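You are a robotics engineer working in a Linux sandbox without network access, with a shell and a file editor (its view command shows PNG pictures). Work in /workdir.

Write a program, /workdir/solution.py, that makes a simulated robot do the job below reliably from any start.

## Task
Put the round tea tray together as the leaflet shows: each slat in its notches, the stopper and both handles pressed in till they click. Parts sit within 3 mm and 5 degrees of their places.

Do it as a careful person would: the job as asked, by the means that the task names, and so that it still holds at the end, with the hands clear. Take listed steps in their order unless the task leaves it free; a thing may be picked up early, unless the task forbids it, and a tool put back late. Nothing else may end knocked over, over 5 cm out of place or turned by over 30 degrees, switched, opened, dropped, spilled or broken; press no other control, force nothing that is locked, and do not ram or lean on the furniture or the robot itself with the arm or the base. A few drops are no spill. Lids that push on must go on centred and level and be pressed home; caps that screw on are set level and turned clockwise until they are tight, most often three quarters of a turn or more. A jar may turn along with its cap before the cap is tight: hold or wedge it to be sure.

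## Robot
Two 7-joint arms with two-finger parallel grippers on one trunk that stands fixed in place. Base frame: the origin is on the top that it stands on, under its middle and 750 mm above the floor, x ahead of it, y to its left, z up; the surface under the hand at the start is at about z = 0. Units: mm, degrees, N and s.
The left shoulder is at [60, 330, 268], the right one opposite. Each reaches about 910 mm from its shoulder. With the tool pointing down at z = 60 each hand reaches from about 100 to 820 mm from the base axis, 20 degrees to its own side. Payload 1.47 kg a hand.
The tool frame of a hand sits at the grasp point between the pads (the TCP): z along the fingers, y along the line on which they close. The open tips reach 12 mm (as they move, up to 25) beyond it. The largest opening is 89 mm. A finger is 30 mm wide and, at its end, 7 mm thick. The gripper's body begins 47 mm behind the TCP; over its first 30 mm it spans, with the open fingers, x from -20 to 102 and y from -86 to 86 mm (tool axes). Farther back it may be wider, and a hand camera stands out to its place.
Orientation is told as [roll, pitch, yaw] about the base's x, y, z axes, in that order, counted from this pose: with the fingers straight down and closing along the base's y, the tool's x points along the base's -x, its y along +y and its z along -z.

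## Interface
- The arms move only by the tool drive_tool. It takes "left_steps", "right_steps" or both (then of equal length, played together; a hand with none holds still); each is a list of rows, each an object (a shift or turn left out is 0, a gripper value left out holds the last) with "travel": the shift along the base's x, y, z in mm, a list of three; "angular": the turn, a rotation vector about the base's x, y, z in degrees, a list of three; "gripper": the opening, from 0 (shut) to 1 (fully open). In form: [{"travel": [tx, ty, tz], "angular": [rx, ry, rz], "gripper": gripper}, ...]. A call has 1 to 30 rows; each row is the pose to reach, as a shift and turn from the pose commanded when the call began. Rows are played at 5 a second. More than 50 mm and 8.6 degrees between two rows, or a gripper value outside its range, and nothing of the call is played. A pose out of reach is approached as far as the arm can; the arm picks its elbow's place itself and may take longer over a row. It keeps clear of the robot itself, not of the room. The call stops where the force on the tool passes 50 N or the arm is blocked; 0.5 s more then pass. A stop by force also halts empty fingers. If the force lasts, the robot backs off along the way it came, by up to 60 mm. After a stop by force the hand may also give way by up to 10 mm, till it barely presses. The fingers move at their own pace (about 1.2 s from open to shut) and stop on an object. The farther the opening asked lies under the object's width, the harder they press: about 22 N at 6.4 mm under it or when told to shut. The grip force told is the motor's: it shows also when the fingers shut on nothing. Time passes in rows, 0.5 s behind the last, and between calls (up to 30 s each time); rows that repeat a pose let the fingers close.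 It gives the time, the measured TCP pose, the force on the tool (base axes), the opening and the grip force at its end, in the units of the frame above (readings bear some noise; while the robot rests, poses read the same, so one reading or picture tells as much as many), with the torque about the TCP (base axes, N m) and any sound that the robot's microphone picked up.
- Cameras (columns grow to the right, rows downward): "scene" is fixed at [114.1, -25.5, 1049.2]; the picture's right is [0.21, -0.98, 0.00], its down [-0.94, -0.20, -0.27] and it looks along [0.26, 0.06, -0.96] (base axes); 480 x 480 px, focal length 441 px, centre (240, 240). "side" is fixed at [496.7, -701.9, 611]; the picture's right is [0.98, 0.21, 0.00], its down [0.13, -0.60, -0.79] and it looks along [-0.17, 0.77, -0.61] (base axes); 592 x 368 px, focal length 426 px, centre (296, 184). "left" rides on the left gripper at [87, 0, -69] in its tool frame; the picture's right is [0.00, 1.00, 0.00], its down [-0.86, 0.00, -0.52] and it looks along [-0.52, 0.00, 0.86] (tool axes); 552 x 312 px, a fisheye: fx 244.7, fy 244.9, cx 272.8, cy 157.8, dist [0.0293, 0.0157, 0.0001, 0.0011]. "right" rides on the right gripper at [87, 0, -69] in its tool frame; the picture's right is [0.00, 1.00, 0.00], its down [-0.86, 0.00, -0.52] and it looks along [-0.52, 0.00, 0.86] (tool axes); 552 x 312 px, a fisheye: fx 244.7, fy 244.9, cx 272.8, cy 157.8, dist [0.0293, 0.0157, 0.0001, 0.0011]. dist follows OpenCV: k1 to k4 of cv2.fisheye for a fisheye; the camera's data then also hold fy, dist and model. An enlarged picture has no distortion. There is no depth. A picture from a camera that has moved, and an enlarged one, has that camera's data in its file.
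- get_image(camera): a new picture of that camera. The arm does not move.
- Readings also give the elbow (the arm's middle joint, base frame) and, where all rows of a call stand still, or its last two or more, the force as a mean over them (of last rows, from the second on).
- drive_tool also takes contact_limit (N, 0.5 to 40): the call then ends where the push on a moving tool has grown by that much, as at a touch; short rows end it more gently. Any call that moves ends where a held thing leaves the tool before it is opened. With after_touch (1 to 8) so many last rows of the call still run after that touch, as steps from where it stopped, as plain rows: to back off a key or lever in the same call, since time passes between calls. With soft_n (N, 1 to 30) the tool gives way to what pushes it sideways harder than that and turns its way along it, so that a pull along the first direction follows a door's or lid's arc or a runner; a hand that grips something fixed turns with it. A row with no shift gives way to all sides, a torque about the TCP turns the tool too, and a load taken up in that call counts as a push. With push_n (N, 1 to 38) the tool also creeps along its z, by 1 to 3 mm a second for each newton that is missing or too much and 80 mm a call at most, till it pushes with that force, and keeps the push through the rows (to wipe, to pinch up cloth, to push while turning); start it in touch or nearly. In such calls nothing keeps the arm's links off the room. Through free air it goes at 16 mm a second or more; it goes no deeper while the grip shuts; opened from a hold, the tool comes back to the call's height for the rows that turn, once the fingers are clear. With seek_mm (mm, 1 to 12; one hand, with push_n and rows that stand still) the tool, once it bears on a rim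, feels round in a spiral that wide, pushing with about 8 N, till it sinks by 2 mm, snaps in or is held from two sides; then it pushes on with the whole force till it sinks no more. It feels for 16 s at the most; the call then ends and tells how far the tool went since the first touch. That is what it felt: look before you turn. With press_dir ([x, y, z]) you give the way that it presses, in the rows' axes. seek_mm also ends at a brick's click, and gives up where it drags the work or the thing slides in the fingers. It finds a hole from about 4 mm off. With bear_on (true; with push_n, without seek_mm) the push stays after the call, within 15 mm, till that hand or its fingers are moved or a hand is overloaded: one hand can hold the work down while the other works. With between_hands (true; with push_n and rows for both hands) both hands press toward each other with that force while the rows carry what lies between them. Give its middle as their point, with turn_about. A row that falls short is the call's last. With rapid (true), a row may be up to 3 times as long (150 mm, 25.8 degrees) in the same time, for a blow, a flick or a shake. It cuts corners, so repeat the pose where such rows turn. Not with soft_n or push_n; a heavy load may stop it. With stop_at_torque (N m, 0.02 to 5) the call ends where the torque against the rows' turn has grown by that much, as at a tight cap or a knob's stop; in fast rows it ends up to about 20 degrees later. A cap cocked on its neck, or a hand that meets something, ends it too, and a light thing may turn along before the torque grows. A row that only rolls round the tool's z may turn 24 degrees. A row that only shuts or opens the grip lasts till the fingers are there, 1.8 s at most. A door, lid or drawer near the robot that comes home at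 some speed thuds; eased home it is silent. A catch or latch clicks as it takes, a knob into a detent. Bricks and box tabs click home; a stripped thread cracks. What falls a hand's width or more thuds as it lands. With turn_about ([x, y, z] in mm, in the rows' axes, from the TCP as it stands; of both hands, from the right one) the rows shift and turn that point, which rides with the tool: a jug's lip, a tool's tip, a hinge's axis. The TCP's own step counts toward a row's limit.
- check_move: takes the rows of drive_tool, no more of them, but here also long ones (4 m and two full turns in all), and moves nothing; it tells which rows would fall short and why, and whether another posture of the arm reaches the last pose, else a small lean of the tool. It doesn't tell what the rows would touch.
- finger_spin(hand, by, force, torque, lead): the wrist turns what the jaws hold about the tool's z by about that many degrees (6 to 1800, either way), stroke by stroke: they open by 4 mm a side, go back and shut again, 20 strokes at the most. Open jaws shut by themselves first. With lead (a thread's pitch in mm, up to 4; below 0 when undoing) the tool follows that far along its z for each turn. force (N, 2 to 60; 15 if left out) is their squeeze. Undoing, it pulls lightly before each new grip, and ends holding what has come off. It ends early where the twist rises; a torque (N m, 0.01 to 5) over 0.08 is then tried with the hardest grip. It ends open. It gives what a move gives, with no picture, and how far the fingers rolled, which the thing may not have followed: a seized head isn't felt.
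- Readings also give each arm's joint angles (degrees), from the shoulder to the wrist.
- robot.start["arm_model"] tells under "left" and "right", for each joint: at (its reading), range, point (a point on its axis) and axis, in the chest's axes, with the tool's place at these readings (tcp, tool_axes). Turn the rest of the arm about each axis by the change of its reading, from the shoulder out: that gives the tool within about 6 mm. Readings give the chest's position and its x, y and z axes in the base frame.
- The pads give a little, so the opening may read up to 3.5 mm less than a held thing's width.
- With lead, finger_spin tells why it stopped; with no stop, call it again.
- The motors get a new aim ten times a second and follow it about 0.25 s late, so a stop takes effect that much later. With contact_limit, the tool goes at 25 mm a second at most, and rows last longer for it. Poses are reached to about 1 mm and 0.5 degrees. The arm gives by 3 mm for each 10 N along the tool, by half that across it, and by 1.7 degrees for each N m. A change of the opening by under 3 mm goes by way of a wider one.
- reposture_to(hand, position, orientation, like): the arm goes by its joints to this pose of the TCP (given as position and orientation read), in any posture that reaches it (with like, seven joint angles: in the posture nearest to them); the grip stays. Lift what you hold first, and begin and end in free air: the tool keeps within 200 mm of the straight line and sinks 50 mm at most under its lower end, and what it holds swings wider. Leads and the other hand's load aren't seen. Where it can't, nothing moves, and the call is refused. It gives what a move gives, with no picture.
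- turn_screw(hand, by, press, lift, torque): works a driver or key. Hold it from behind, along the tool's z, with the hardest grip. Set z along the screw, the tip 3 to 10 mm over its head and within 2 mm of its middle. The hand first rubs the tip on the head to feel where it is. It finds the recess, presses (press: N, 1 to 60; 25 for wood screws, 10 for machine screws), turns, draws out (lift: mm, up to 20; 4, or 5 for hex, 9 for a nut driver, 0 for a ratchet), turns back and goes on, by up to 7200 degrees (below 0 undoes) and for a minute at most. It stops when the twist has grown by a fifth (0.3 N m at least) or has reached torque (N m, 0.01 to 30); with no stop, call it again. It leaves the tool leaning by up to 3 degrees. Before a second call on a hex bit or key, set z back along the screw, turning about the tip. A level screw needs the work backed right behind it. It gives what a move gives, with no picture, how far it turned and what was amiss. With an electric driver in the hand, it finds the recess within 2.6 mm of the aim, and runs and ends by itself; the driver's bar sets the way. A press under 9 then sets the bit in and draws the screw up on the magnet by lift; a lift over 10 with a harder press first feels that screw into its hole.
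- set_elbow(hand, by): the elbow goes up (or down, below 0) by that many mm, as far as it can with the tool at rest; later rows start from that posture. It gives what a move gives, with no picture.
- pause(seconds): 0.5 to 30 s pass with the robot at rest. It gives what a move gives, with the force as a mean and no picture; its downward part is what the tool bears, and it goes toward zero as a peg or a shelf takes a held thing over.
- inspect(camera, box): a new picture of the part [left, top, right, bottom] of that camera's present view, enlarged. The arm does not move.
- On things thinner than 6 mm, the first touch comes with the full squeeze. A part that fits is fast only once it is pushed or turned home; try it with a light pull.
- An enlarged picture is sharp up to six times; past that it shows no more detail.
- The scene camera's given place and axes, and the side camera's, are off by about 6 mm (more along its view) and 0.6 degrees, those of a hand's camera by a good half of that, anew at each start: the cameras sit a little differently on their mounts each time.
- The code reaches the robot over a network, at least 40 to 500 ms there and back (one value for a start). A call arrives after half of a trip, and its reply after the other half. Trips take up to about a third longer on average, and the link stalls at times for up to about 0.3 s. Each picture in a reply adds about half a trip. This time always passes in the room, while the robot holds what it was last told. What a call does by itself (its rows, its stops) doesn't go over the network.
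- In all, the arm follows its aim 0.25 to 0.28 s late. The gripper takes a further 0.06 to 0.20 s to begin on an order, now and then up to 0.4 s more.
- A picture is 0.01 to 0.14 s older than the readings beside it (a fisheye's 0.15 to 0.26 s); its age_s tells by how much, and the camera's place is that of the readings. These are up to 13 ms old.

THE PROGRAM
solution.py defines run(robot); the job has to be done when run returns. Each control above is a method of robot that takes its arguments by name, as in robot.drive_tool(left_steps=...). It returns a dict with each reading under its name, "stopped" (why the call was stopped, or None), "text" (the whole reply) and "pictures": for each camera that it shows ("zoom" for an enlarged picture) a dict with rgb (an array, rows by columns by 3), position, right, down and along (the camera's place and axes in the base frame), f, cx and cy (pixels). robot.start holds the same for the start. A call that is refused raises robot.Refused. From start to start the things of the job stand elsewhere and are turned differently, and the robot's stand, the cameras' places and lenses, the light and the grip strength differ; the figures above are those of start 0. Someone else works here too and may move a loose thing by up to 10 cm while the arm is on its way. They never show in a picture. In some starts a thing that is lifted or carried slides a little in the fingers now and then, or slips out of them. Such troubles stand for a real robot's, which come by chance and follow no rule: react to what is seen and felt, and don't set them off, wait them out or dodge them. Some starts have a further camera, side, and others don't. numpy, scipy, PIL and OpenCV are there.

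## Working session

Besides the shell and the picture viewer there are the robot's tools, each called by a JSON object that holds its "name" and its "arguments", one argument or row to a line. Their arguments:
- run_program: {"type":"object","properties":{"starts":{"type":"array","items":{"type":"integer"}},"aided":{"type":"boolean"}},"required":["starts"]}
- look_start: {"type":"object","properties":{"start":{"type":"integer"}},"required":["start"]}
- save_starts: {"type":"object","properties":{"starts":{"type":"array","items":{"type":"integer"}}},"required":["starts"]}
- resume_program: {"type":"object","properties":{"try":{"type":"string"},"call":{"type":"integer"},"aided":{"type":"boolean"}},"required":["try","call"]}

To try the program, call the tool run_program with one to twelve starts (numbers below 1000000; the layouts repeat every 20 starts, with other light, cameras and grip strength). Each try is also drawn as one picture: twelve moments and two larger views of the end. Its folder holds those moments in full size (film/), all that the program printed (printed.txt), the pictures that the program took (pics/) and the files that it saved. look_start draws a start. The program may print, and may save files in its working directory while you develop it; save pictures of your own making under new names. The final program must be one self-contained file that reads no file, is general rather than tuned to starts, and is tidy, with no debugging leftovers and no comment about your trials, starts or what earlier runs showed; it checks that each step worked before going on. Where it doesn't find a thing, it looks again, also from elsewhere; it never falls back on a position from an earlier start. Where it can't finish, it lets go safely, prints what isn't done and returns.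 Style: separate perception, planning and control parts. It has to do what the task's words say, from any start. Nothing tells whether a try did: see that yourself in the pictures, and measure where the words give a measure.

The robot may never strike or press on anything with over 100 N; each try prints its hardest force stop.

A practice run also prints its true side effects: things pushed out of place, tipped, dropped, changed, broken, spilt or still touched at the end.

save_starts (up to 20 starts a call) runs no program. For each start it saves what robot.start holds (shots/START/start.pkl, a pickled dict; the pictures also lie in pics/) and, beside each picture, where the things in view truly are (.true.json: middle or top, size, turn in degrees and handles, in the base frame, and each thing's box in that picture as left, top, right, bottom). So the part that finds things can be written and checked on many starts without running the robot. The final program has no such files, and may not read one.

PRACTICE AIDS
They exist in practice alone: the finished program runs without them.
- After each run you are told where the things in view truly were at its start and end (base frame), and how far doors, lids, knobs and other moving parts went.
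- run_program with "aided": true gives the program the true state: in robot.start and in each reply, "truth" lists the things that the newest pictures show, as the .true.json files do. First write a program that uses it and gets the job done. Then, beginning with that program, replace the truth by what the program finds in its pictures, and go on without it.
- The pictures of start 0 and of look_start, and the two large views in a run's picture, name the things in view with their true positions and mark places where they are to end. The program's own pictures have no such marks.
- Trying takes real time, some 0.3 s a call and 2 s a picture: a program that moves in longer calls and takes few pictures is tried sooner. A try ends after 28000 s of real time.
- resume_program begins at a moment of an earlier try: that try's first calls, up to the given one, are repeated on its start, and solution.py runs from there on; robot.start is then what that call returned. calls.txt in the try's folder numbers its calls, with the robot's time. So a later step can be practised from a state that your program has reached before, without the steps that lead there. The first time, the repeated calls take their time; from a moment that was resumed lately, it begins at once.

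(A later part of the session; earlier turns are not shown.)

```bash
cd /workdir; cat src/30_perception.py
```

```text
# ======================================================================
# Perception: pictures, tall things, the tub and the parts
# ======================================================================

class View:
    """An enlarged picture of a hand camera, with the grippers that may cover things in it."""

    def __init__(self, picture, T, hand, shields):
        self.mounted, self.hand, self.shields = T, hand, shields
        self.f, self.centre = picture["f"], np.array([picture["cx"], picture["cy"]]) - 0.5
        self.log = np.log(cv2.GaussianBlur(picture["rgb"].astype(np.float32), (0, 0), 0.7) + 6)
        self.size = np.array(self.log.shape[1::-1])

    @property
    def T(self):
        return nudged(self.mounted, self.hand.camera_error)

    def project(self, points, T=None):
        """Pixels of the points, and the mm that a pixel spans there."""
        seen = apply(inv(self.T if T is None else T), points)
        scale = np.maximum(seen[..., 2], 1) / self.f
        return self.centre + seen[..., :2] / scale[..., None], scale

    def rays(self, pixels):
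        return np.concatenate([(pixels - self.centre) / self.f, np.ones_like(pixels[..., :1])], -1) @ self.T[:3, :3].T

    def sample(self, pixels, image=None):
        pixels = pixels.astype(np.float32)
        return cv2.remap(self.log if image is None else image, pixels[..., 0], pixels[..., 1], cv2.INTER_LINEAR,
                         borderMode=cv2.BORDER_REPLICATE)

    def open_mask(self):
        """The pixels that no gripper covers."""
        mask = np.ones(self.size[::-1], np.uint8)
        for shield in self.shields:
            for corners in shield.corners():
                cut = np.linspace(corners[:, None], corners[None], 9).reshape(-1, 3)
                pixels, scale = self.project(cut)
                pixels = pixels[scale * self.f > 20]
                if len(pixels) > 2:
                    cv2.fillConvexPoly(mask, cv2.convexHull(pixels.astype(np.int32)), 0)
        mask[[0, -1]] = mask[:, [0, -1]] = 0
        return cv2.erode(mask, np.ones((15, 15), np.uint8))

    def shows(self, points, pixels):
        shown = ((pixels > 4) & (pixels < self.size - 5)).all(1)
        for shield in self.shields:
            shown &= ~shield.hides(points, self.T[:3, 3], 0.3)
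        return shown


class Plan:
    """A level grid over the table, on which pictures are laid."""

    def __init__(self, views, height, cell=2.0):
        feet = np.array([view.T[:2, 3] for view in views])
        self.corner, self.cell = np.maximum(feet.min(0) - 380, (60, -700)), cell
        counts = (np.minimum(feet.max(0) + 300, (720, 700)) - self.corner) / cell
        self.points = self.place(np.moveaxis(np.indices(counts.astype(int)), 0, -1), height)
        self.layers = []
        for view in views:
            pixels = view.project(self.points)[0]
            self.layers.append((view.sample(pixels), view.sample(pixels, view.open_mask()) > 0))

    def place(self, cells, height):
        cells = np.asarray(cells, float)
        return np.concatenate([self.corner + self.cell * cells, np.full_like(cells[..., :1], height)], -1)

    def cells(self, points):
        return (points[..., :2] - self.corner) / self.cell

    def fuse(self, measure):
        """Mean of a measure over the pictures, where the better lit ones count more."""
        total, weight = 0.0, 1e-6
        for log, seen in self.layers:
            if seen.any():
                light = log @ LIGHT
                share = seen * np.exp(2 * cv2.blur(light - np.median(light[seen]), (9, 9)))
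                total, weight = total + share * measure(log, seen), weight + share
        return (total / weight).astype(np.float32)


def clutter_map(views):
    """A function that tells how much detail the table shows at some points; bare table has least."""
    def detail(log, _):
        return np.abs(cv2.GaussianBlur(log, (0, 0), 0.8) - cv2.GaussianBlur(log, (0, 0), 3)).max(2)

    plan = Plan(views, 0, cell=2.5)
    amount = plan.fuse(detail)
    amount = cv2.blur(np.where(amount > 0, amount, amount.max() / 4), (17, 17))
    return lambda points: ndimage.map_coordinates(amount, plan.cells(points).T, order=0, cval=1).mean()


def tall_points(views, floor=48.0):
    """Points on things taller than the parts, by a plane sweep through nearby pictures."""
    def texture(view):
        small = cv2.resize(view.log, None, fx=0.5, fy=0.5, interpolation=cv2.INTER_AREA)
        detail = small - cv2.GaussianBlur(small, (0, 0), 2.5)
        return np.dstack([detail @ LIGHT, view.open_mask()[::2, ::2]])

    main, eye = views[0], views[0].T[:3, 3]
    (own, seen), others = np.moveaxis(texture(main), 2, 0), [(view, texture(view)) for view in views[1:]]
    rays = main.rays(2 * np.moveaxis(np.indices(own.shape)[::-1], 0, -1) + 0.5)
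    heights = eye[2] - 1 / np.linspace(1 / (eye[2] + 150), 1 / (eye[2] - 310), 90)
    frame = np.array([(0, 0), (0, 99), (99, 99), (99, 0)])
    energy, costs = cv2.blur(own * own, (7, 7)), []
    for height in heights:
        corners = rays[frame[:, 1], frame[:, 0]]
        corners = eye + corners * (height - eye[2]) / corners[:, 2:]
        worst = 0
        for view, image in others:
            warp = cv2.getPerspectiveTransform(np.float32(view.project(corners)[0] - 0.5) / 2, np.float32(frame))
            theirs, covered = np.moveaxis(cv2.warpPerspective(image, warp, own.shape[::-1]), 2, 0)
            cost = cv2.blur((own - theirs) ** 2, (7, 7)) / (energy + cv2.blur(theirs * theirs, (7, 7)) + 1e-4)
            worst = np.maximum(worst, np.where(covered > 0.99, cost, -1 if height < floor and height > -10 else 1))
        costs.append(worst)
    costs = np.array(costs, np.float32)
    best, least = costs.argmin(0), costs.min(0)
    rival = np.where(np.abs(np.arange(len(heights))[:, None, None] - best) > 3, costs, 1).min(0)
    low = costs[heights < floor - 12].min(0)
    sure = (seen > 0) & (energy > 3e-4) & (least < 0.2) & (least < 0.7 * rival) & (least < 0.5 * low)
    sure &= (heights[best] > floor) & (best < len(heights) - 1)
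    points = eye + rays[sure] * ((heights[best[sure]] - eye[2]) / rays[sure][:, 2])[:, None]
    return points[cKDTree(points).query_ball_point(points, 12, return_length=True) >= 25] if sure.any() else points


def solid_points(points, least=120):
    """The points without the small specks among them."""
    if not len(points):
        return points
    cells = ((points[:, :2] - points[:, :2].min(0)) // 8).astype(int)
    filled = np.zeros(cells.max(0) + 1, bool)
    filled[tuple(cells.T)] = True
    labels = ndimage.label(filled, np.ones((3, 3)))[0][tuple(cells.T)]
    return points[np.bincount(labels)[labels] >= least]


@dataclass(eq=False)
class Fit:
    T: np.ndarray
    shape: Shape = None
    support: float = 0.0        # share of the model's edges that the pictures bear out
    length: float = 0.0         # mm of edge seen in a picture, on average
    mount: np.ndarray = None
    measured: bool = False      # from close by

    @property
    def cloud(self):
        return apply(self.T, self.shape.skin)

    def box(self, margin=0.0):
        size = self.shape.size / 2 + margin
        return Boxes(np.column_stack([-size, size]), self.T)


OUTLINE_MOVES = np.float32(list(itertools.product(*[np.linspace(-0.85, 0.85, 13)] * 2, *[np.linspace(-0.4, 0.4, 5)] * 2)))


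def common_move(steps, pixels, normals):
    """Index along each normal under the shift, swell and turn of the whole outline that meets most edges."""
    count = steps.shape[1] // 2
    spokes = pixels - pixels.mean(0)
    spokes /= np.linalg.norm(spokes, axis=1).max()
    effects = np.column_stack([normals, (spokes * normals).sum(1), (spokes[:, ::-1] * (1, -1) * normals).sum(1)])
    some = slice(None, None, len(steps) // 110 + 1)
    table = np.pad(np.minimum(steps[some], 0.2), ((0, 0), (2 * count,) * 2)).astype(np.float32)
    index = np.float32(count * effects[some]) @ OUTLINE_MOVES.T
    index += np.float32(3 * count + 0.5 + table.shape[1] * np.arange(len(table)))[:, None]
    gain = table.take(index.astype(np.int32)).mean(0) * (1 - 0.08 * (OUTLINE_MOVES ** 2).sum(1))
    return count * (1 + effects @ OUTLINE_MOVES[gain.argmax()])


def find_steps(view, pixels, normals, weights, reach, together):
    """Offset in pixels and strength of the best edge along each normal.

    With LIGHT any step in brightness counts, else a fall of the tint outward."""
    stride = max(reach / 10, 0.7)
    count, width = int(np.ceil(reach / stride)), 2 if weights is LIGHT else 3
    offsets = stride * np.arange(-count - width - 1, count + width + 2)
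    lines = pixels[:, None] + offsets[:, None] * normals[:, None]
    aside = 1.5 * normals[:, None, ::-1] * (1, -1)
    profile = sum(view.sample(lines + k * aside) for k in (-1, 0, 1)) @ weights / 3
    if weights is not LIGHT:
        behind = np.median(profile[:, -count // 2 - width:], axis=1, keepdims=True)
        profile = 0.3 * np.tanh(np.maximum(profile - behind, -0.05) / 0.3)
    steps = ndimage.correlate1d(profile, np.r_[np.ones(width), 0, -np.ones(width)] / width)[:, width:-width]
    steps = np.abs(steps) if weights is LIGHT else steps
    inner, index = steps[:, 1:-1], np.arange(2 * count + 1)
    if together:
        near = np.exp(-((index - common_move(inner, pixels, normals)[:, None]) / 2) ** 2)
    else:
        near = 1 - 0.4 * (index / count - 1) ** 2
    peaks = (inner >= steps[:, :-2]) & (inner >= steps[:, 2:])
    best, rows = (inner * peaks * near).argmax(1), np.arange(len(steps))
    before, peak, after = (steps[rows, best + k] for k in range(3))
    between = np.clip((before - after) / np.minimum(2 * (before - 2 * peak + after), -1e-6), -0.5, 0.5)
    return stride * (best - count + between), np.maximum(peak, 0) * peaks[rows, best]


def fit_edges(edges, T, views, weights, reaches, freedom, axes=None, calibrate=False):
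    """Moves a model from pose T until its edges lie on those in the pictures.

    edges(T, view, camera) gives the edge points, their pixels, outward normals and spacing.
    reaches are the search distances of the rounds, and freedom is how far the model may shift
    and turn along axes. With calibrate, the error of the camera's mount is fitted as well."""
    axes = np.eye(3) if axes is None else axes
    mount = (4, 4, 4, 0.5, 0.5, 0.5)
    spread = np.r_[freedom, 0.3, np.full(3 * len(views), 0.3), mount if calibrate else []]
    state, fit = np.zeros(len(spread)), Fit(T)
    contrast = 0.08 if weights is LIGHT else 0.12
    for reach in reaches:
        blocks = []
        for index, view in enumerate(views):
            jitter = slice(7 + 3 * index, 10 + 3 * index)
            camera = shifted(nudged(view.T, state[-6:]) if calibrate else view.T, state[jitter])
            points, pixels, normals, spacing = edges(T, view, camera)
            if len(points) < 8:
                continue
            scale = view.project(points, camera)[1]
            offsets, strength = find_steps(view, pixels, normals, weights, max(reach / scale.mean(), 2.5), reach > 6)
            slope = -((pixels - view.centre) * normals).sum(1) / view.f
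            across = np.column_stack([normals, slope]) @ camera[:3, :3].T
            J = np.zeros((len(points), len(state)))
            J[:, :6] = np.hstack([across @ axes, np.radians(np.cross(points - T[:3, 3], across)) @ axes])
            J[:, 6], J[:, jitter] = scale * (weights is not LIGHT), -across
            if calibrate:
                lever = np.radians(np.cross(points - camera[:3, 3], across))
                J[:, -6:] = -np.hstack([across @ camera[:3, :3], lever @ camera[:3, :3]])
            blocks.append((J, offsets * scale - J[:, 6] * state[6], np.minimum(strength / contrast, 1),
                           np.maximum(0.8 * scale, 0.3), np.broadcast_to(spacing, len(points))))
        if not blocks:
            return Fit(T)
        J, miss, trust, blur, spacing = map(np.concatenate, zip(*blocks))
        step = np.zeros(len(state))
        for loose in (0.8, 0.4, 0.2, 0.12):
            width = np.maximum(loose * reach, blur)
            weight = trust ** 2 * spacing / spacing.mean() / (1 + ((miss - J @ step) / width) ** 2) ** 2 / (3 * blur ** 2)
            step = np.linalg.solve((J.T * weight) @ J + np.diag(spread ** -2), J.T @ (weight * miss) - state / spread ** 2)
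        state += step
        T = pose(T[:3, 3] + axes @ step[:3], rot(axes @ step[3:6]) @ T[:3, :3])
        borne = trust * np.exp(-0.5 * ((miss - J @ step) / blur) ** 2)
        fit = Fit(T, None, np.average(borne, weights=spacing), spacing.sum() / len(views), mount=state[-6:])
    return fit


@lru_cache(maxsize=1)
def tub_lines():
    """The tub's sharp edges as points with their directions."""
    ear = TUB_HEIGHT - 0.35
    circles = [(88.1, TUB_HEIGHT - 0.15, 70, (0, 0)), (86.1, TUB_FLOOR, 70, (0, 0)), (5.0, TUB_FLOOR - 1.5, 16, (0, 0))]
    circles += [(3.4, ear, 14, (a * HOLE_X, b * HOLE_Y)) for a in (1, -1) for b in (1, -1)]
    lines = [(ring(*circle), np.cross(Z, ring(1, 0, circle[2]))) for circle in circles]
    sides = ((-30, 115.1), (30, 115.1), 24), ((31.9, 96), (31.9, 113), 12), ((-31.9, 96), (-31.9, 113), 12)
    for s, (a, b, count) in itertools.product((1, -1), sides):
        a, b = np.r_[s * np.array(a), ear], np.r_[s * np.array(b), ear]
        lines.append((np.linspace(a, b, count), np.tile(unit(b - a), (count, 1))))
    return tuple(map(np.vstack, zip(*lines)))


def tub_edges(T, view, camera, covers=()):
    points, along = tub_lines()
    eye = apply(inv(T), camera[:3, 3])
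    at_rim = points + (eye - points) * ((TUB_HEIGHT - points[:, 2]) / (eye[2] - points[:, 2]))[:, None]
    sunk = points[:, 2] <= TUB_FLOOR
    rim = ~sunk & (np.hypot(points[:, 0], points[:, 1]) < 90)
    shown = ~(sunk & (np.hypot(at_rim[:, 0], at_rim[:, 1]) > 85.5))
    shown &= ~(rim & (((eye - points) * unit(points * (1, 1, 0))).sum(1) > -17))
    points, along = apply(T, points), along @ T[:3, :3].T
    pixels = view.project(points, camera)[0]
    shown &= view.shows(points, pixels)
    for cover in covers:
        shown &= ~cover.hides(points, camera[:3, 3], 1.5)
    normals = unit(view.project(points + 0.1 * along, camera)[0] - pixels)[:, ::-1] * (1, -1)
    return points[shown], pixels[shown], normals[shown], 3.0


def measure_tub(T, views, covers=(), rough=False, calibrate=False):
    reaches = ((14, 10, 7, 4, 3) if rough else ()) + (2.5, 2, 1.5, 1, 1)
    return fit_edges(partial(tub_edges, covers=covers), T, views, LIGHT, reaches, (20, 20, 0.2, 0.03, 0.03, 10),
                     calibrate=calibrate)


def spot_tub(views):
    """The tub's rough pose, from its green colour, or None."""
    def green(log, seen):
        lit = seen & (log @ LIGHT > np.median((log @ LIGHT)[seen]) - 0.3)
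        red, yellow = (v - np.median(v[lit]) for v in (log @ tint(red=1), log @ tint(yellow=1)))
        return (red < -0.06) & (yellow > -0.13)

    plan = Plan(views, TUB_HEIGHT - 4)
    mask = plan.fuse(green)
    x, y = np.indices((121, 121)) * plan.cell - 60 * plan.cell
    radius = np.hypot(x, y)
    disc, around = radius < TUB_RADIUS, (radius > TUB_RADIUS) & (radius < 118)
    match = cv2.filter2D(mask, -1, np.float32(disc / disc.sum() - around / around.sum()), borderType=cv2.BORDER_CONSTANT)
    if match.max() < 0.3:
        return None
    centre = plan.place(np.unravel_index(match.argmax(), match.shape), 0)
    ear = np.array([(x, s * y, 0) for x in range(-30, 31, 4) for y in (100, 104, 108, 112) for s in (1, -1)])
    options = [pose(centre, rot(angle * Z)) for angle in range(-90, 90)]
    return max(options, key=lambda T: ndimage.map_coordinates(mask, plan.cells(apply(T, ear)).T, order=1).sum())


def silhouette(T, view, camera, shape, covers=()):
    """Points along the outline of a part, as a camera sees it."""
    corners = apply(T, shape.corners)
    flat, scale = view.project(corners, camera)
    flat = np.clip(flat, -3000, 3000).astype(np.float32)
    firsts = np.cumsum([0] + [len(piece) for piece in shape.pieces])
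    hulls = [a + cv2.convexHull(flat[a:b], returnPoints=False)[:, 0] for a, b in zip(firsts, firsts[1:])]
    a, b = np.concatenate(hulls), np.concatenate([np.roll(hull, -1) for hull in hulls])
    lengths = np.linalg.norm(flat[b] - flat[a], axis=1) * (scale[a] + scale[b]) / 2
    ends = np.cumsum(lengths)
    spacing = max(2 * scale.mean(), shape.size.max() / 120, 0.6)
    along = np.arange(spacing / 2, ends[-1], spacing)
    edge = np.searchsorted(ends, along)
    a, b = a[edge], b[edge]
    points = corners[b] + ((ends[edge] - along) / lengths[edge])[:, None] * (corners[a] - corners[b])
    pixels = view.project(points, camera)[0]
    normals = unit(flat[b] - flat[a])[:, ::-1] * (1, -1)
    shown = view.shows(points, pixels)
    if len(hulls) > 1:
        body = np.zeros(view.size[::-1], np.uint8)
        for hull in hulls:
            cv2.fillConvexPoly(body, np.rint(flat[hull] * 8).astype(np.int32), 255, shift=3)
        shown &= view.sample((pixels + 2.2 * normals)[None], body)[0] < 100
    for cover in covers:
        shown[shown] = ~cover.hides(points[shown], camera[:3, 3], 0.3)
    at_end = np.abs((points[shown] - T[:3, 3]) @ T[:3, 0]) > max(shape.size[0] / 2 - 9, 30)
    return points[shown], pixels[shown], normals[shown], spacing * (1 + 4 * at_end)


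def fit_part(shape, T, views, reaches, rise=20.0, freedom=None, axes=None, covers=()):
    """Fits a part's outline. Unless a freedom is given, it may slide over the table, move up or down
    by about rise, and turn as far as its form lets that be seen."""
    if freedom is None:
        freedom = (20, 20, rise, *{"slat": (1.5, 10, 15), "bearer": (8, 8, 10)}.get(shape.kind, (20, 20, 20)))
        axes = rot(heading(T[:, 0]) * Z)
    fit = fit_edges(partial(silhouette, shape=shape, covers=covers), T, views, shape.tint, reaches, freedom, axes)
    fit.shape = shape
    return fit


def colour_agrees(fit, views):
    """Whether a fitted part has the colour of its kind: red, dark wood, or yellowish."""
    points, shades = apply(fit.T, fit.shape.outline), []
    for view in views:
        pixels = view.project(points)[0]
        pixels = pixels[view.shows(points, pixels)]
        if len(pixels) > 5:
            colour = np.median(view.sample(pixels[None])[0], 0) - np.median(view.log[::8, ::8], (0, 1)) / 2
            shades += [colour @ tint(1, -0.6)] * len(pixels)
    low, high = fit.shape.shade
    return bool(shades) and low < np.median(shades) < high


def best_views(views, point, count):
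    """The pictures that show a point best, from different sides."""
    chosen = []
    around = point + np.vstack([ring(50, 0, 6), ring(12, 0, 6)])
    shown = {view: view.shows(around, view.project(around)[0]).mean() for view in views}
    for view in sorted(views, key=lambda view: np.linalg.norm(view.T[:3, 3] - point) / (shown[view] + 1e-3)):
        if shown[view] > 0.4 and all(np.linalg.norm(view.T[:3, 3] - other.T[:3, 3]) > 45 for other in chosen):
            chosen.append(view)
    return chosen[:count]


def best_fit(shape, guesses, views, reaches, keep=3, **options):
    """The best fit from several guesses, of which the poor ones are dropped early."""
    early = sorted((fit_part(shape, T, views, reaches[:2], **options) for T in guesses), key=lambda fit: -fit.support)
    return max((fit_part(shape, fit.T, views, reaches[2:], **options) for fit in early[:keep]), key=lambda fit: fit.support)


def measure_part(rough, views, covers):
    """A loose part's pose from close pictures, trying each way in which it may lie, or None."""
    shapes = [BEARER, SLATS[1]] if rough.shape in (BEARER, SLATS[1]) else [rough.shape]
    fits = []
    for shape in shapes:
        guesses = [rough.T] + shape.lying_at(rough.T[:3, 3], heading(rough.T[:, 0]))
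        fits.append(best_fit(shape, guesses, views, (9, 5, 3, 2, 2, 2), keep=5, rise=8, covers=covers))
    fit = max(fits, key=lambda fit: fit.support)
    fit.measured = True
    return fit if fit.support > 0.45 and colour_agrees(fit, views) else None


def measure_held(shape, guess, tool, width, views):
    """The pose of a part that may have slid between the pads of a tool, mainly in their own plane."""
    rock, centre = 6 if width > 40 else 1.2, pose(tip_reach(width) * Z)
    slides = [pose((x, 0, z), rot(turn * Y)) for x, z, turn in
              ((0, 0, 0), (9, 0, 0), (-9, 0, 0), (0, 6, 0), (0, 0, 12), (0, 0, -12))]
    guesses = [tool @ centre @ slide @ inv(tool @ centre) @ guess for slide in slides]
    return best_fit(shape, guesses, views, (7, 5, 3, 2, 1.5, 1, 1), freedom=(6, 0.4, 4, rock, 8, rock), axes=tool[:3, :3])


def check_held(shape, guess, tool, view):
    """The pose of a part in a tool from the tool's own camera, which cannot tell its depth or its pitch."""
    return fit_part(shape, guess, [view], (4, 3, 2, 1.5, 1), freedom=(3, 0.4, 0.02, 0.1, 0.02, 1), axes=tool[:3, :3])


def measure_fitted(shape, T, views, covers):
    """The pose of a part at or near its place T."""
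    freedom = (20, 20, 8, 0.02 if shape.long else 10, 10, 15)
    return best_fit(shape, [T, shifted(T, 5 * Z)], views, (4, 3, 2, 1.5, 1.5), freedom=freedom, axes=T[:3, :3], covers=covers)


def likely_poses(shape, plan, mark):
    """Yields guesses at a part's pose for each peak of the match between its top view and a map of its tint."""
    size = int(shape.size.max() / 2 / plan.cell) + 7
    poses = [spin(turn * Z) for turn in range(0, 180, 4)] if shape.long else shape.lying_at((0, 0, 0), 0)
    around = np.moveaxis(np.indices((2 * size + 1,) * 2), 0, -1) * plan.cell - size * plan.cell
    matches = []
    for T in poses:
        body = np.ones(around.shape[:2], np.uint8)
        body[tuple(np.rint(apply(T, shape.skin[::3])[:, :2] / plan.cell).astype(int).T + size)] = 0
        off = cv2.distanceTransform(body, cv2.DIST_L2, 3) * plan.cell
        body, halo = off < 1, (off > 5) & (off < 11)
        kernel = np.float32(body / body.sum() - 0.6 * halo / halo.sum())
        matches.append(cv2.filter2D(mark, -1, kernel, borderType=cv2.BORDER_CONSTANT))
    matches = np.array(matches)
    match = matches.max(0)
    while match.max() > 0.1:
        peak = np.unravel_index(match.argmax(), match.shape)
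        position, order = plan.place(peak, 16), np.argsort(-matches[:, peak[0], peak[1]])
        best = shifted(poses[order[0]], position)
        yield shape.lying_at(position, heading(best[:, 0])) if shape.long else [shifted(poses[k], position) for k in order[:5]]
        local = np.abs(apply(inv(best), plan.points)[..., :2])
        match[(local < (shape.size[0] / 2, 12)).all(2) if shape.long else np.linalg.norm(plan.points - position, axis=2) < 20] = 0


def overlap(fit, other):
    """Share of one part that lies where the other does, seen from above."""
    distances = cKDTree(apply(other.T, other.shape.outline)[:, :2]).query(apply(fit.T, fit.shape.outline)[:, :2])[0]
    return np.mean(distances < 4)


def share_out(fits, wanted):
    """Picks among rival fits, at most one to a place, those that best make up the wanted shapes."""
    places = []
    for fit in sorted(fits, key=lambda fit: -fit.support):
        place = next((place for place in places if max(overlap(fit, place[0]), overlap(place[0], fit)) > 0.4), None)
        place.append(fit) if place else places.append([fit])
    table = [[next((fit for fit in place if fit.shape is shape), None) for shape in wanted] for place in places]
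    worth = np.reshape([fit.support if fit else 0 for row in table for fit in row], (len(places), len(wanted)))
    return [table[row][column] for row, column in zip(*linear_sum_assignment(-worth)) if table[row][column]]


def spot_parts(views, wanted, sought):
    """Rough fits of the wanted parts; sought tells for points whether a part may lie there."""
    plan = Plan(views, 17, cell=2.5)
    disc = cv2.getStructuringElement(cv2.MORPH_ELLIPSE, (17, 17))

    def narrow(shape, log, seen):
        value = cv2.GaussianBlur(log @ shape.tint, (0, 0), 0.6)
        ground = cv2.dilate(cv2.erode(np.where(seen, value, 9), disc), disc)
        return np.tanh(np.maximum(value - ground - 0.04, 0) / (0.6 if shape is STOPPER else 0.2))

    free, found = sought(plan.points), []
    for group in ([BEARER, *SLATS[:3]], [SLATS[3]], [STOPPER], [HANDLE]):
        fits = []
        for shape in filter(wanted.count, group):
            mark = plan.fuse(partial(narrow, shape)) * free
            for count, guesses in enumerate(itertools.islice(likely_poses(shape, plan, mark), 14)):
                near, sure = best_views(views, guesses[0][:3, 3], 3), [fit for fit in fits if fit.support > 0.6]
                if count > 1 and len(group) == 1 and len(share_out(sure, [shape] * 2)) >= wanted.count(shape):
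                    break
                if colour_agrees(Fit(guesses[0], shape), near) or not shape.long:
                    fit = best_fit(shape, guesses, near, (12, 7, 4, 3, 2.5), keep=2, rise=2.5)
                    if fit.support > 0.4 and -4 < fit.T[2, 3] < 45 and colour_agrees(fit, near):
                        fits.append(fit)
        for fit in share_out([fit for fit in fits if all(overlap(fit, other) < 0.4 for other in found)],
                             [shape for shape in wanted if shape in group]):
            found.append(fit)
            free &= cKDTree(fit.cloud[:, :2]).query(plan.points[..., :2], distance_upper_bound=9)[0] > 9
    return found
```

```bash
cd /workdir; cat src/40_planning.py
```

```text
# ======================================================================
# Planning: kinematics, clearance, routes and the choice of grips
# ======================================================================

class Setback(Exception):
    """A step did not work out; the job looks again and tries anew."""


class Blocked(Setback):
    """No way was found to a posture, and the arm is still in free air."""


class Misheld(Setback):
    """A part cannot be used as it sits in the fingers."""


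class Dropped(Setback):
    """A part has left the fingers, at about the given place."""

    def __init__(self, part):
        super().__init__("it slipped out of the fingers")
        self.part = part


class Terrain:
    """Height map of what the arms keep off, within a fence on either side."""

    CORNER = np.array([-250, -800])

    def __init__(self, fence, heights=None):
        self.fence = fence
        self.heights = np.zeros((1150, 1600), np.float32) if heights is None else heights

    def _cells(self, points):
        cells = np.rint(points[..., :2] - self.CORNER).astype(int)
        return np.clip(cells, 0, np.array(self.heights.shape) - 1)

    def plus(self, clouds, margin):
        """This terrain with point clouds added, each grown sideways by margin."""
        heights = self.heights.copy()
        disc = cv2.getStructuringElement(cv2.MORPH_ELLIPSE, (2 * margin + 1,) * 2)
        for points in filter(len, clouds):
            cells = self._cells(points)
            low, high = np.maximum(cells.min(0) - margin, 0), cells.max(0) + margin + 1
            window = heights[low[0]:high[0], low[1]:high[1]]
            patch = np.zeros_like(window)
            np.maximum.at(patch, tuple((cells - low).T), points[:, 2])
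            np.maximum(window, cv2.dilate(patch, disc), out=window)
        return Terrain(self.fence, heights)

    def at_least(self, height, beyond=-250):
        """This terrain, raised to a height everywhere or from some x on."""
        heights = self.heights.copy()
        rows = heights[int(beyond - self.CORNER[0]):]
        np.maximum(rows, height, out=rows)
        return Terrain(self.fence, heights)

    def filled(self, width):
        """This terrain without its hollows that are narrower than width."""
        return Terrain(self.fence, cv2.morphologyEx(self.heights, cv2.MORPH_CLOSE, np.ones((width, width), np.uint8)))

    def clearance(self, points):
        cells = self._cells(points)
        above = points[..., 2] - self.heights[cells[..., 0], cells[..., 1]]
        return np.minimum(above, np.minimum(points[..., 1] - self.fence[0], self.fence[1] - points[..., 1]))


def column(centre, radius, height):
    """Points over the top of an upright cylinder."""
    return np.vstack([ring(r, height, int(3 * r) + 1, centre) for r in np.arange(radius, 0, -2.0)])


class Arm:
    """Kinematics and outer form of one arm; q holds any number of postures."""

    LIMITS = np.array([(-158, 158), (-105, 105), (-158, 158), (15, 177), (-158, 158), (18, 160), (-156, 156)])
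    HAND_BALLS = ((0, 0, -210, 45), (0, 0, -150, 55), (0, 0, -90, 58), (88, 0, -82, 28), (0, 0, -20, 35))

    def __init__(self, side, start):
        model = start["arm_model"][side]
        chest = pose(start["chest position"], np.array(start["chest axes"]).T)
        self.at = np.array(model["at"])
        self.points = apply(chest, model["point"])
        self.axes = unit(np.array(model["axis"]) @ chest[:3, :3].T)
        x, _, z = model["tool_axes"]
        self.tool_at = chest @ pose(model["tcp"], frame_from(x=x, z=z))
        self.shoulder = self.points[0]
        self.twists = np.zeros((7, 4, 4))
        for twist, axis, point in zip(self.twists, self.axes, self.points):
            twist[:3, :3] = np.cross(np.eye(3), axis)
            twist[:3, 3] = -np.cross(axis, point)
        self._shape_links()

    def _shape_links(self):
        shoulder, _, upper, elbow, wrist, _, flange = self.points
        forearm = wrist - 250 * self.axes[4] * np.sign((wrist - elbow) @ self.axes[4])
        tubes = ((1, shoulder, upper, 62), (2, elbow - 30 * self.axes[3], elbow + 30 * self.axes[3], 58),
                 (3, elbow, forearm, 58), (4, forearm, wrist, 52), (5, wrist, flange, 52))
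        balls = [(0, *(shoulder - z * Z), 66) for z in range(0, 260, 50)]
        for link, a, b, radius in tubes:
            balls += [(link, *p, radius) for p in np.linspace(a, b, int(np.linalg.norm(b - a) / 40) + 2)]
        balls += [(6, *apply(self.tool_at, ball[:3]), ball[3]) for ball in self.HAND_BALLS]
        balls = np.array(balls)
        self.ball_links, self.ball_centres, self.radii = balls[:, 0].astype(int), balls[:, 1:4], balls[:, 4]
        self.link_balls = (self.ball_links < 6) & (np.linalg.norm(self.ball_centres - shoulder, axis=1) > 100) \
            & (self.ball_links > 0)
        self.berths = self.radii + 32 * (self.ball_links <= 1)
        base = self.ball_links == 0
        self.opposite = self.ball_centres[base] * (1, -1, 1), self.berths[base], np.zeros(base.sum(), bool)

    def _motions(self, q):
        turn = np.radians(np.atleast_2d(q) - self.at)[..., None, None]
        motions = np.eye(4) + np.sin(turn) * self.twists + (1 - np.cos(turn)) * (self.twists @ self.twists)
        for joint in range(1, 7):
            motions[:, joint] = motions[:, joint - 1] @ motions[:, joint]
        return motions

    def tool(self, q):
        return self._motions(q)[:, 6] @ self.tool_at

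    def balls(self, q):
        motions = self._motions(q)[:, self.ball_links]
        return np.einsum("nbij,bj->nbi", motions[..., :3, :3], self.ball_centres) + motions[..., :3, 3]

    def obstacle(self, q, load=None):
        """The arm in posture q as balls: their centres, their radii and which are on the hand or its load."""
        carried = np.empty((0, 3)) if load is None else apply(self.tool(q)[0], load[::len(load) // 12 + 1])
        return (np.vstack([self.balls(q)[0], carried]), np.r_[self.berths, np.full(len(carried), 20)],
                np.r_[self.ball_links == 6, np.ones(len(carried), bool)])

    def room(self, q, obstacle):
        """The least distance of the links that move from another arm."""
        moving = self.link_balls | (self.ball_links == 6)
        centres, radii, _ = obstacle
        return (np.linalg.norm(self.balls(q)[0, moving, None] - centres, axis=2) - self.radii[moving, None] - radii).min()

    def solve(self, T, q, rounds, hold_elbow=False):
        """Postures that reach T by the least joint motion from q, and which of them are usable."""
        q = np.array(q, float, ndmin=2)
        for _ in range(rounds):
            motions = self._motions(q)
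            tool = motions[:, 6] @ self.tool_at
            turn = Rotation.from_matrix(T[:3, :3] @ tool[:, :3, :3].transpose(0, 2, 1)).as_rotvec()
            miss = np.hstack([(T[:3, 3] - tool[:, :3, 3]) / 200, turn])
            if np.abs(miss).max() < 5e-4:
                break
            axes = np.einsum("njab,jb->nja", motions[..., :3, :3], self.axes)
            points = np.einsum("njab,jb->nja", motions[..., :3, :3], self.points) + motions[..., :3, 3]
            J = np.concatenate([np.cross(axes, tool[:, None, :3, 3] - points) / 200, axes], axis=2)
            J[:, 2] *= not hold_elbow
            step = (J @ np.linalg.solve(J.transpose(0, 2, 1) @ J + 1e-3 * np.eye(6), miss[..., None]))[..., 0]
            q += np.degrees(step / np.maximum(np.abs(step).max(1, keepdims=True) / 0.5, 1))
        q = (q + 180) % 360 - 180
        return q, (np.abs(miss).max(1) < 3e-3) & ((q > self.LIMITS[:, 0]) & (q < self.LIMITS[:, 1])).all(1)

    def follow(self, q, T):
        """The postures on the straight way from q to T, or None."""
        start, path = self.tool(q)[0], [q]
        distance, angle = gap(start, T)
        count = int(max(distance / 12, angle / 5)) + 1
        for share in np.arange(1, count + 1) / count:
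            reached, usable = self.solve(blend(start, T, share), path[-1], 8)
            if not usable[0] or np.abs(reached[0] - path[-1]).max() > 20:
                return None
            path.append(reached[0])

    def raised(self, q, height):
        """Posture q with the tool lifted straight to that height, or None if it is there already."""
        T = self.tool(q)[0]
        goal = shifted(T, (height - T[2, 3]) * Z)
        q = self.solve(goal, q, 15)[0][0]
        return q if T[2, 3] < height - 10 and gap(self.tool(q)[0], goal)[0] < 3 else None

    def postures(self, T):
        """Usable postures for a tool pose, the easiest first."""
        facing = heading(apply(T, (0, 0, -280)) - self.shoulder) * np.sign(self.axes[0, 2])
        seeds = np.array([(facing - 0.6 * swing, -10, swing, 115, twist, 75, 0)
                          for swing in (0, 25, -25, 50, -50) for twist in (0, 75, -75)])
        tools = self.tool(seeds)
        roll = np.degrees(np.arctan2(tools[:, :3, 1] @ T[:3, 0], tools[:, :3, 0] @ T[:3, 0]))
        seeds[:, 6] = roll * np.sign(self.axes[6] @ self.tool_at[:3, 2])
        q, usable = self.solve(T, seeds, 20, hold_elbow=True)
        q = q[usable]
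        q = q[np.unique(np.rint(q / 10), axis=0, return_index=True)[1]]
        return q[np.argsort(self.strain(q))]

    def strain(self, q):
        middle, span = self.LIMITS.mean(1), np.ptp(self.LIMITS, axis=1) / 2
        return (q[..., 2] / 50) ** 2 + (q[..., 4] / 120) ** 2 + 2 * (((q - middle) / span) ** 8).sum(-1)


class Space:
    """Where one arm may go: over the terrain, clear of itself and of the other arm, with what it holds."""

    AROUND = np.vstack([ring(1, 0, 10), ring(0.7, -0.7, 6), -Z])

    def __init__(self, arm, terrain, opening, load=None, other=None, hands_meet=False):
        self.arm, self.terrain, self.other, self.hands_meet = arm, terrain, other, hands_meet
        self.skin = gripper_skin(round(opening))
        if load is not None:
            self.skin = np.vstack([self.skin, load])

    def clearances(self, q):
        """For each posture, the room left at each of many places on the arm."""
        arm = self.arm
        tools, balls = arm.tool(q), arm.balls(q)
        links = balls[:, arm.link_balls, None] + arm.radii[arm.link_balls, None, None] * self.AROUND
        hand = self.skin @ tools[:, :3, :3].transpose(0, 2, 1) + tools[:, None, :3, 3]
        rooms = [self.terrain.clearance(hand), self.terrain.clearance(links.reshape(len(tools), -1, 3)) - 10]
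        outer, inner = arm.ball_links >= 5, arm.ball_links <= 1
        rooms.append(self._between(balls[:, outer], arm.radii[outer], balls[:, inner], arm.radii[inner]).min(2))
        centres, radii, on_hand = self.other or arm.opposite
        room = self._between(balls, arm.radii, centres[None], radii) - 10
        if self.hands_meet:
            room[:, np.outer(arm.ball_links == 6, on_hand)] = np.inf
        else:
            rooms.append(self._between(hand[:, ::-1][:, :200:4], np.zeros(50), centres[None], radii).min(2))
        return np.hstack(rooms + [room.min(2)])

    @staticmethod
    def _between(a, a_radii, b, b_radii):
        return np.linalg.norm(a[:, :, None] - b[:, None], axis=3) - a_radii[:, None] - b_radii

    def hand_room(self, T):
        return self.terrain.clearance(apply(T, self.skin)).min()

    def posture(self, T, margin, near=None, then=()):
        """A clear posture at T from which the tool can go straight on through further poses, or None."""
        if self.hand_room(T) < margin:
            return None
        options = self.arm.postures(T)
        if near is not None and len(options):
            options = options[np.argsort(self.arm.strain(options) + np.abs(options - near).max(1) / 100)]
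        for q in options:
            if self.clearances(q).min() >= margin and self.runs(q, then):
                return q
        return None

    def runs(self, q, poses):
        """Whether the arm's links stay clear while the tool goes straight through the poses."""
        for T in poses:
            path = self.arm.follow(q, T)
            if path is None or self.clearances(path)[:, len(self.skin):].min() < 0:
                return False
            q = path[-1]
        return True

    def route(self, start, goal, margin=20.0):
        """Postures that lead from start to goal by straight joint moves, or None."""
        needed = np.minimum(self.clearances(np.array([start, goal])).min(0) - 3, margin)

        def clear(a, b):
            steps = np.linspace(a, b, int(np.abs(b - a).max() / 2.5) + 2)
            return all((self.clearances(steps[k::4]) >= needed).all() for k in range(min(4, len(steps))))

        for vias in self._detours(start, goal):
            stops = [start, *vias, goal]
            if all(clear(a, b) for a, b in zip(stops, stops[1:])):
                return [q for a, b in zip(stops, stops[1:]) for q in self._hops(a, b)]
        return None

    def _detours(self, start, goal):
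        yield []
        for height in (110, 170, 240, 320):
            over = [self.arm.raised(q, height) for q in (start, (start + goal) / 2, goal)]
            for vias in ([over[1]], [over[0]], [over[2]], [over[0], over[2]]):
                if all(q is not None for q in vias):
                    yield vias
        chance = np.random.default_rng(0)
        for spread in np.linspace(10, 50, 80):
            via = np.clip((start + goal) / 2 + spread * chance.normal(size=7), *self.arm.LIMITS.T)
            yield [via]
            yield [q for q in (self.arm.raised(start, 200), via, self.arm.raised(goal, 200)) if q is not None]

    def _hops(self, a, b):
        """A joint move, halved until the tool keeps near the straight line."""
        places = self.arm.tool(np.linspace(a, b, 9))[:, :3, 3]
        stray = np.linalg.norm(places - np.linspace(places[0], places[-1], 9), axis=1).max()
        if stray < 140 and places[:, 2].min() > places[[0, -1], 2].min() - 30:
            return [b]
        return self._hops(a, (a + b) / 2) + self._hops((a + b) / 2, b)
```

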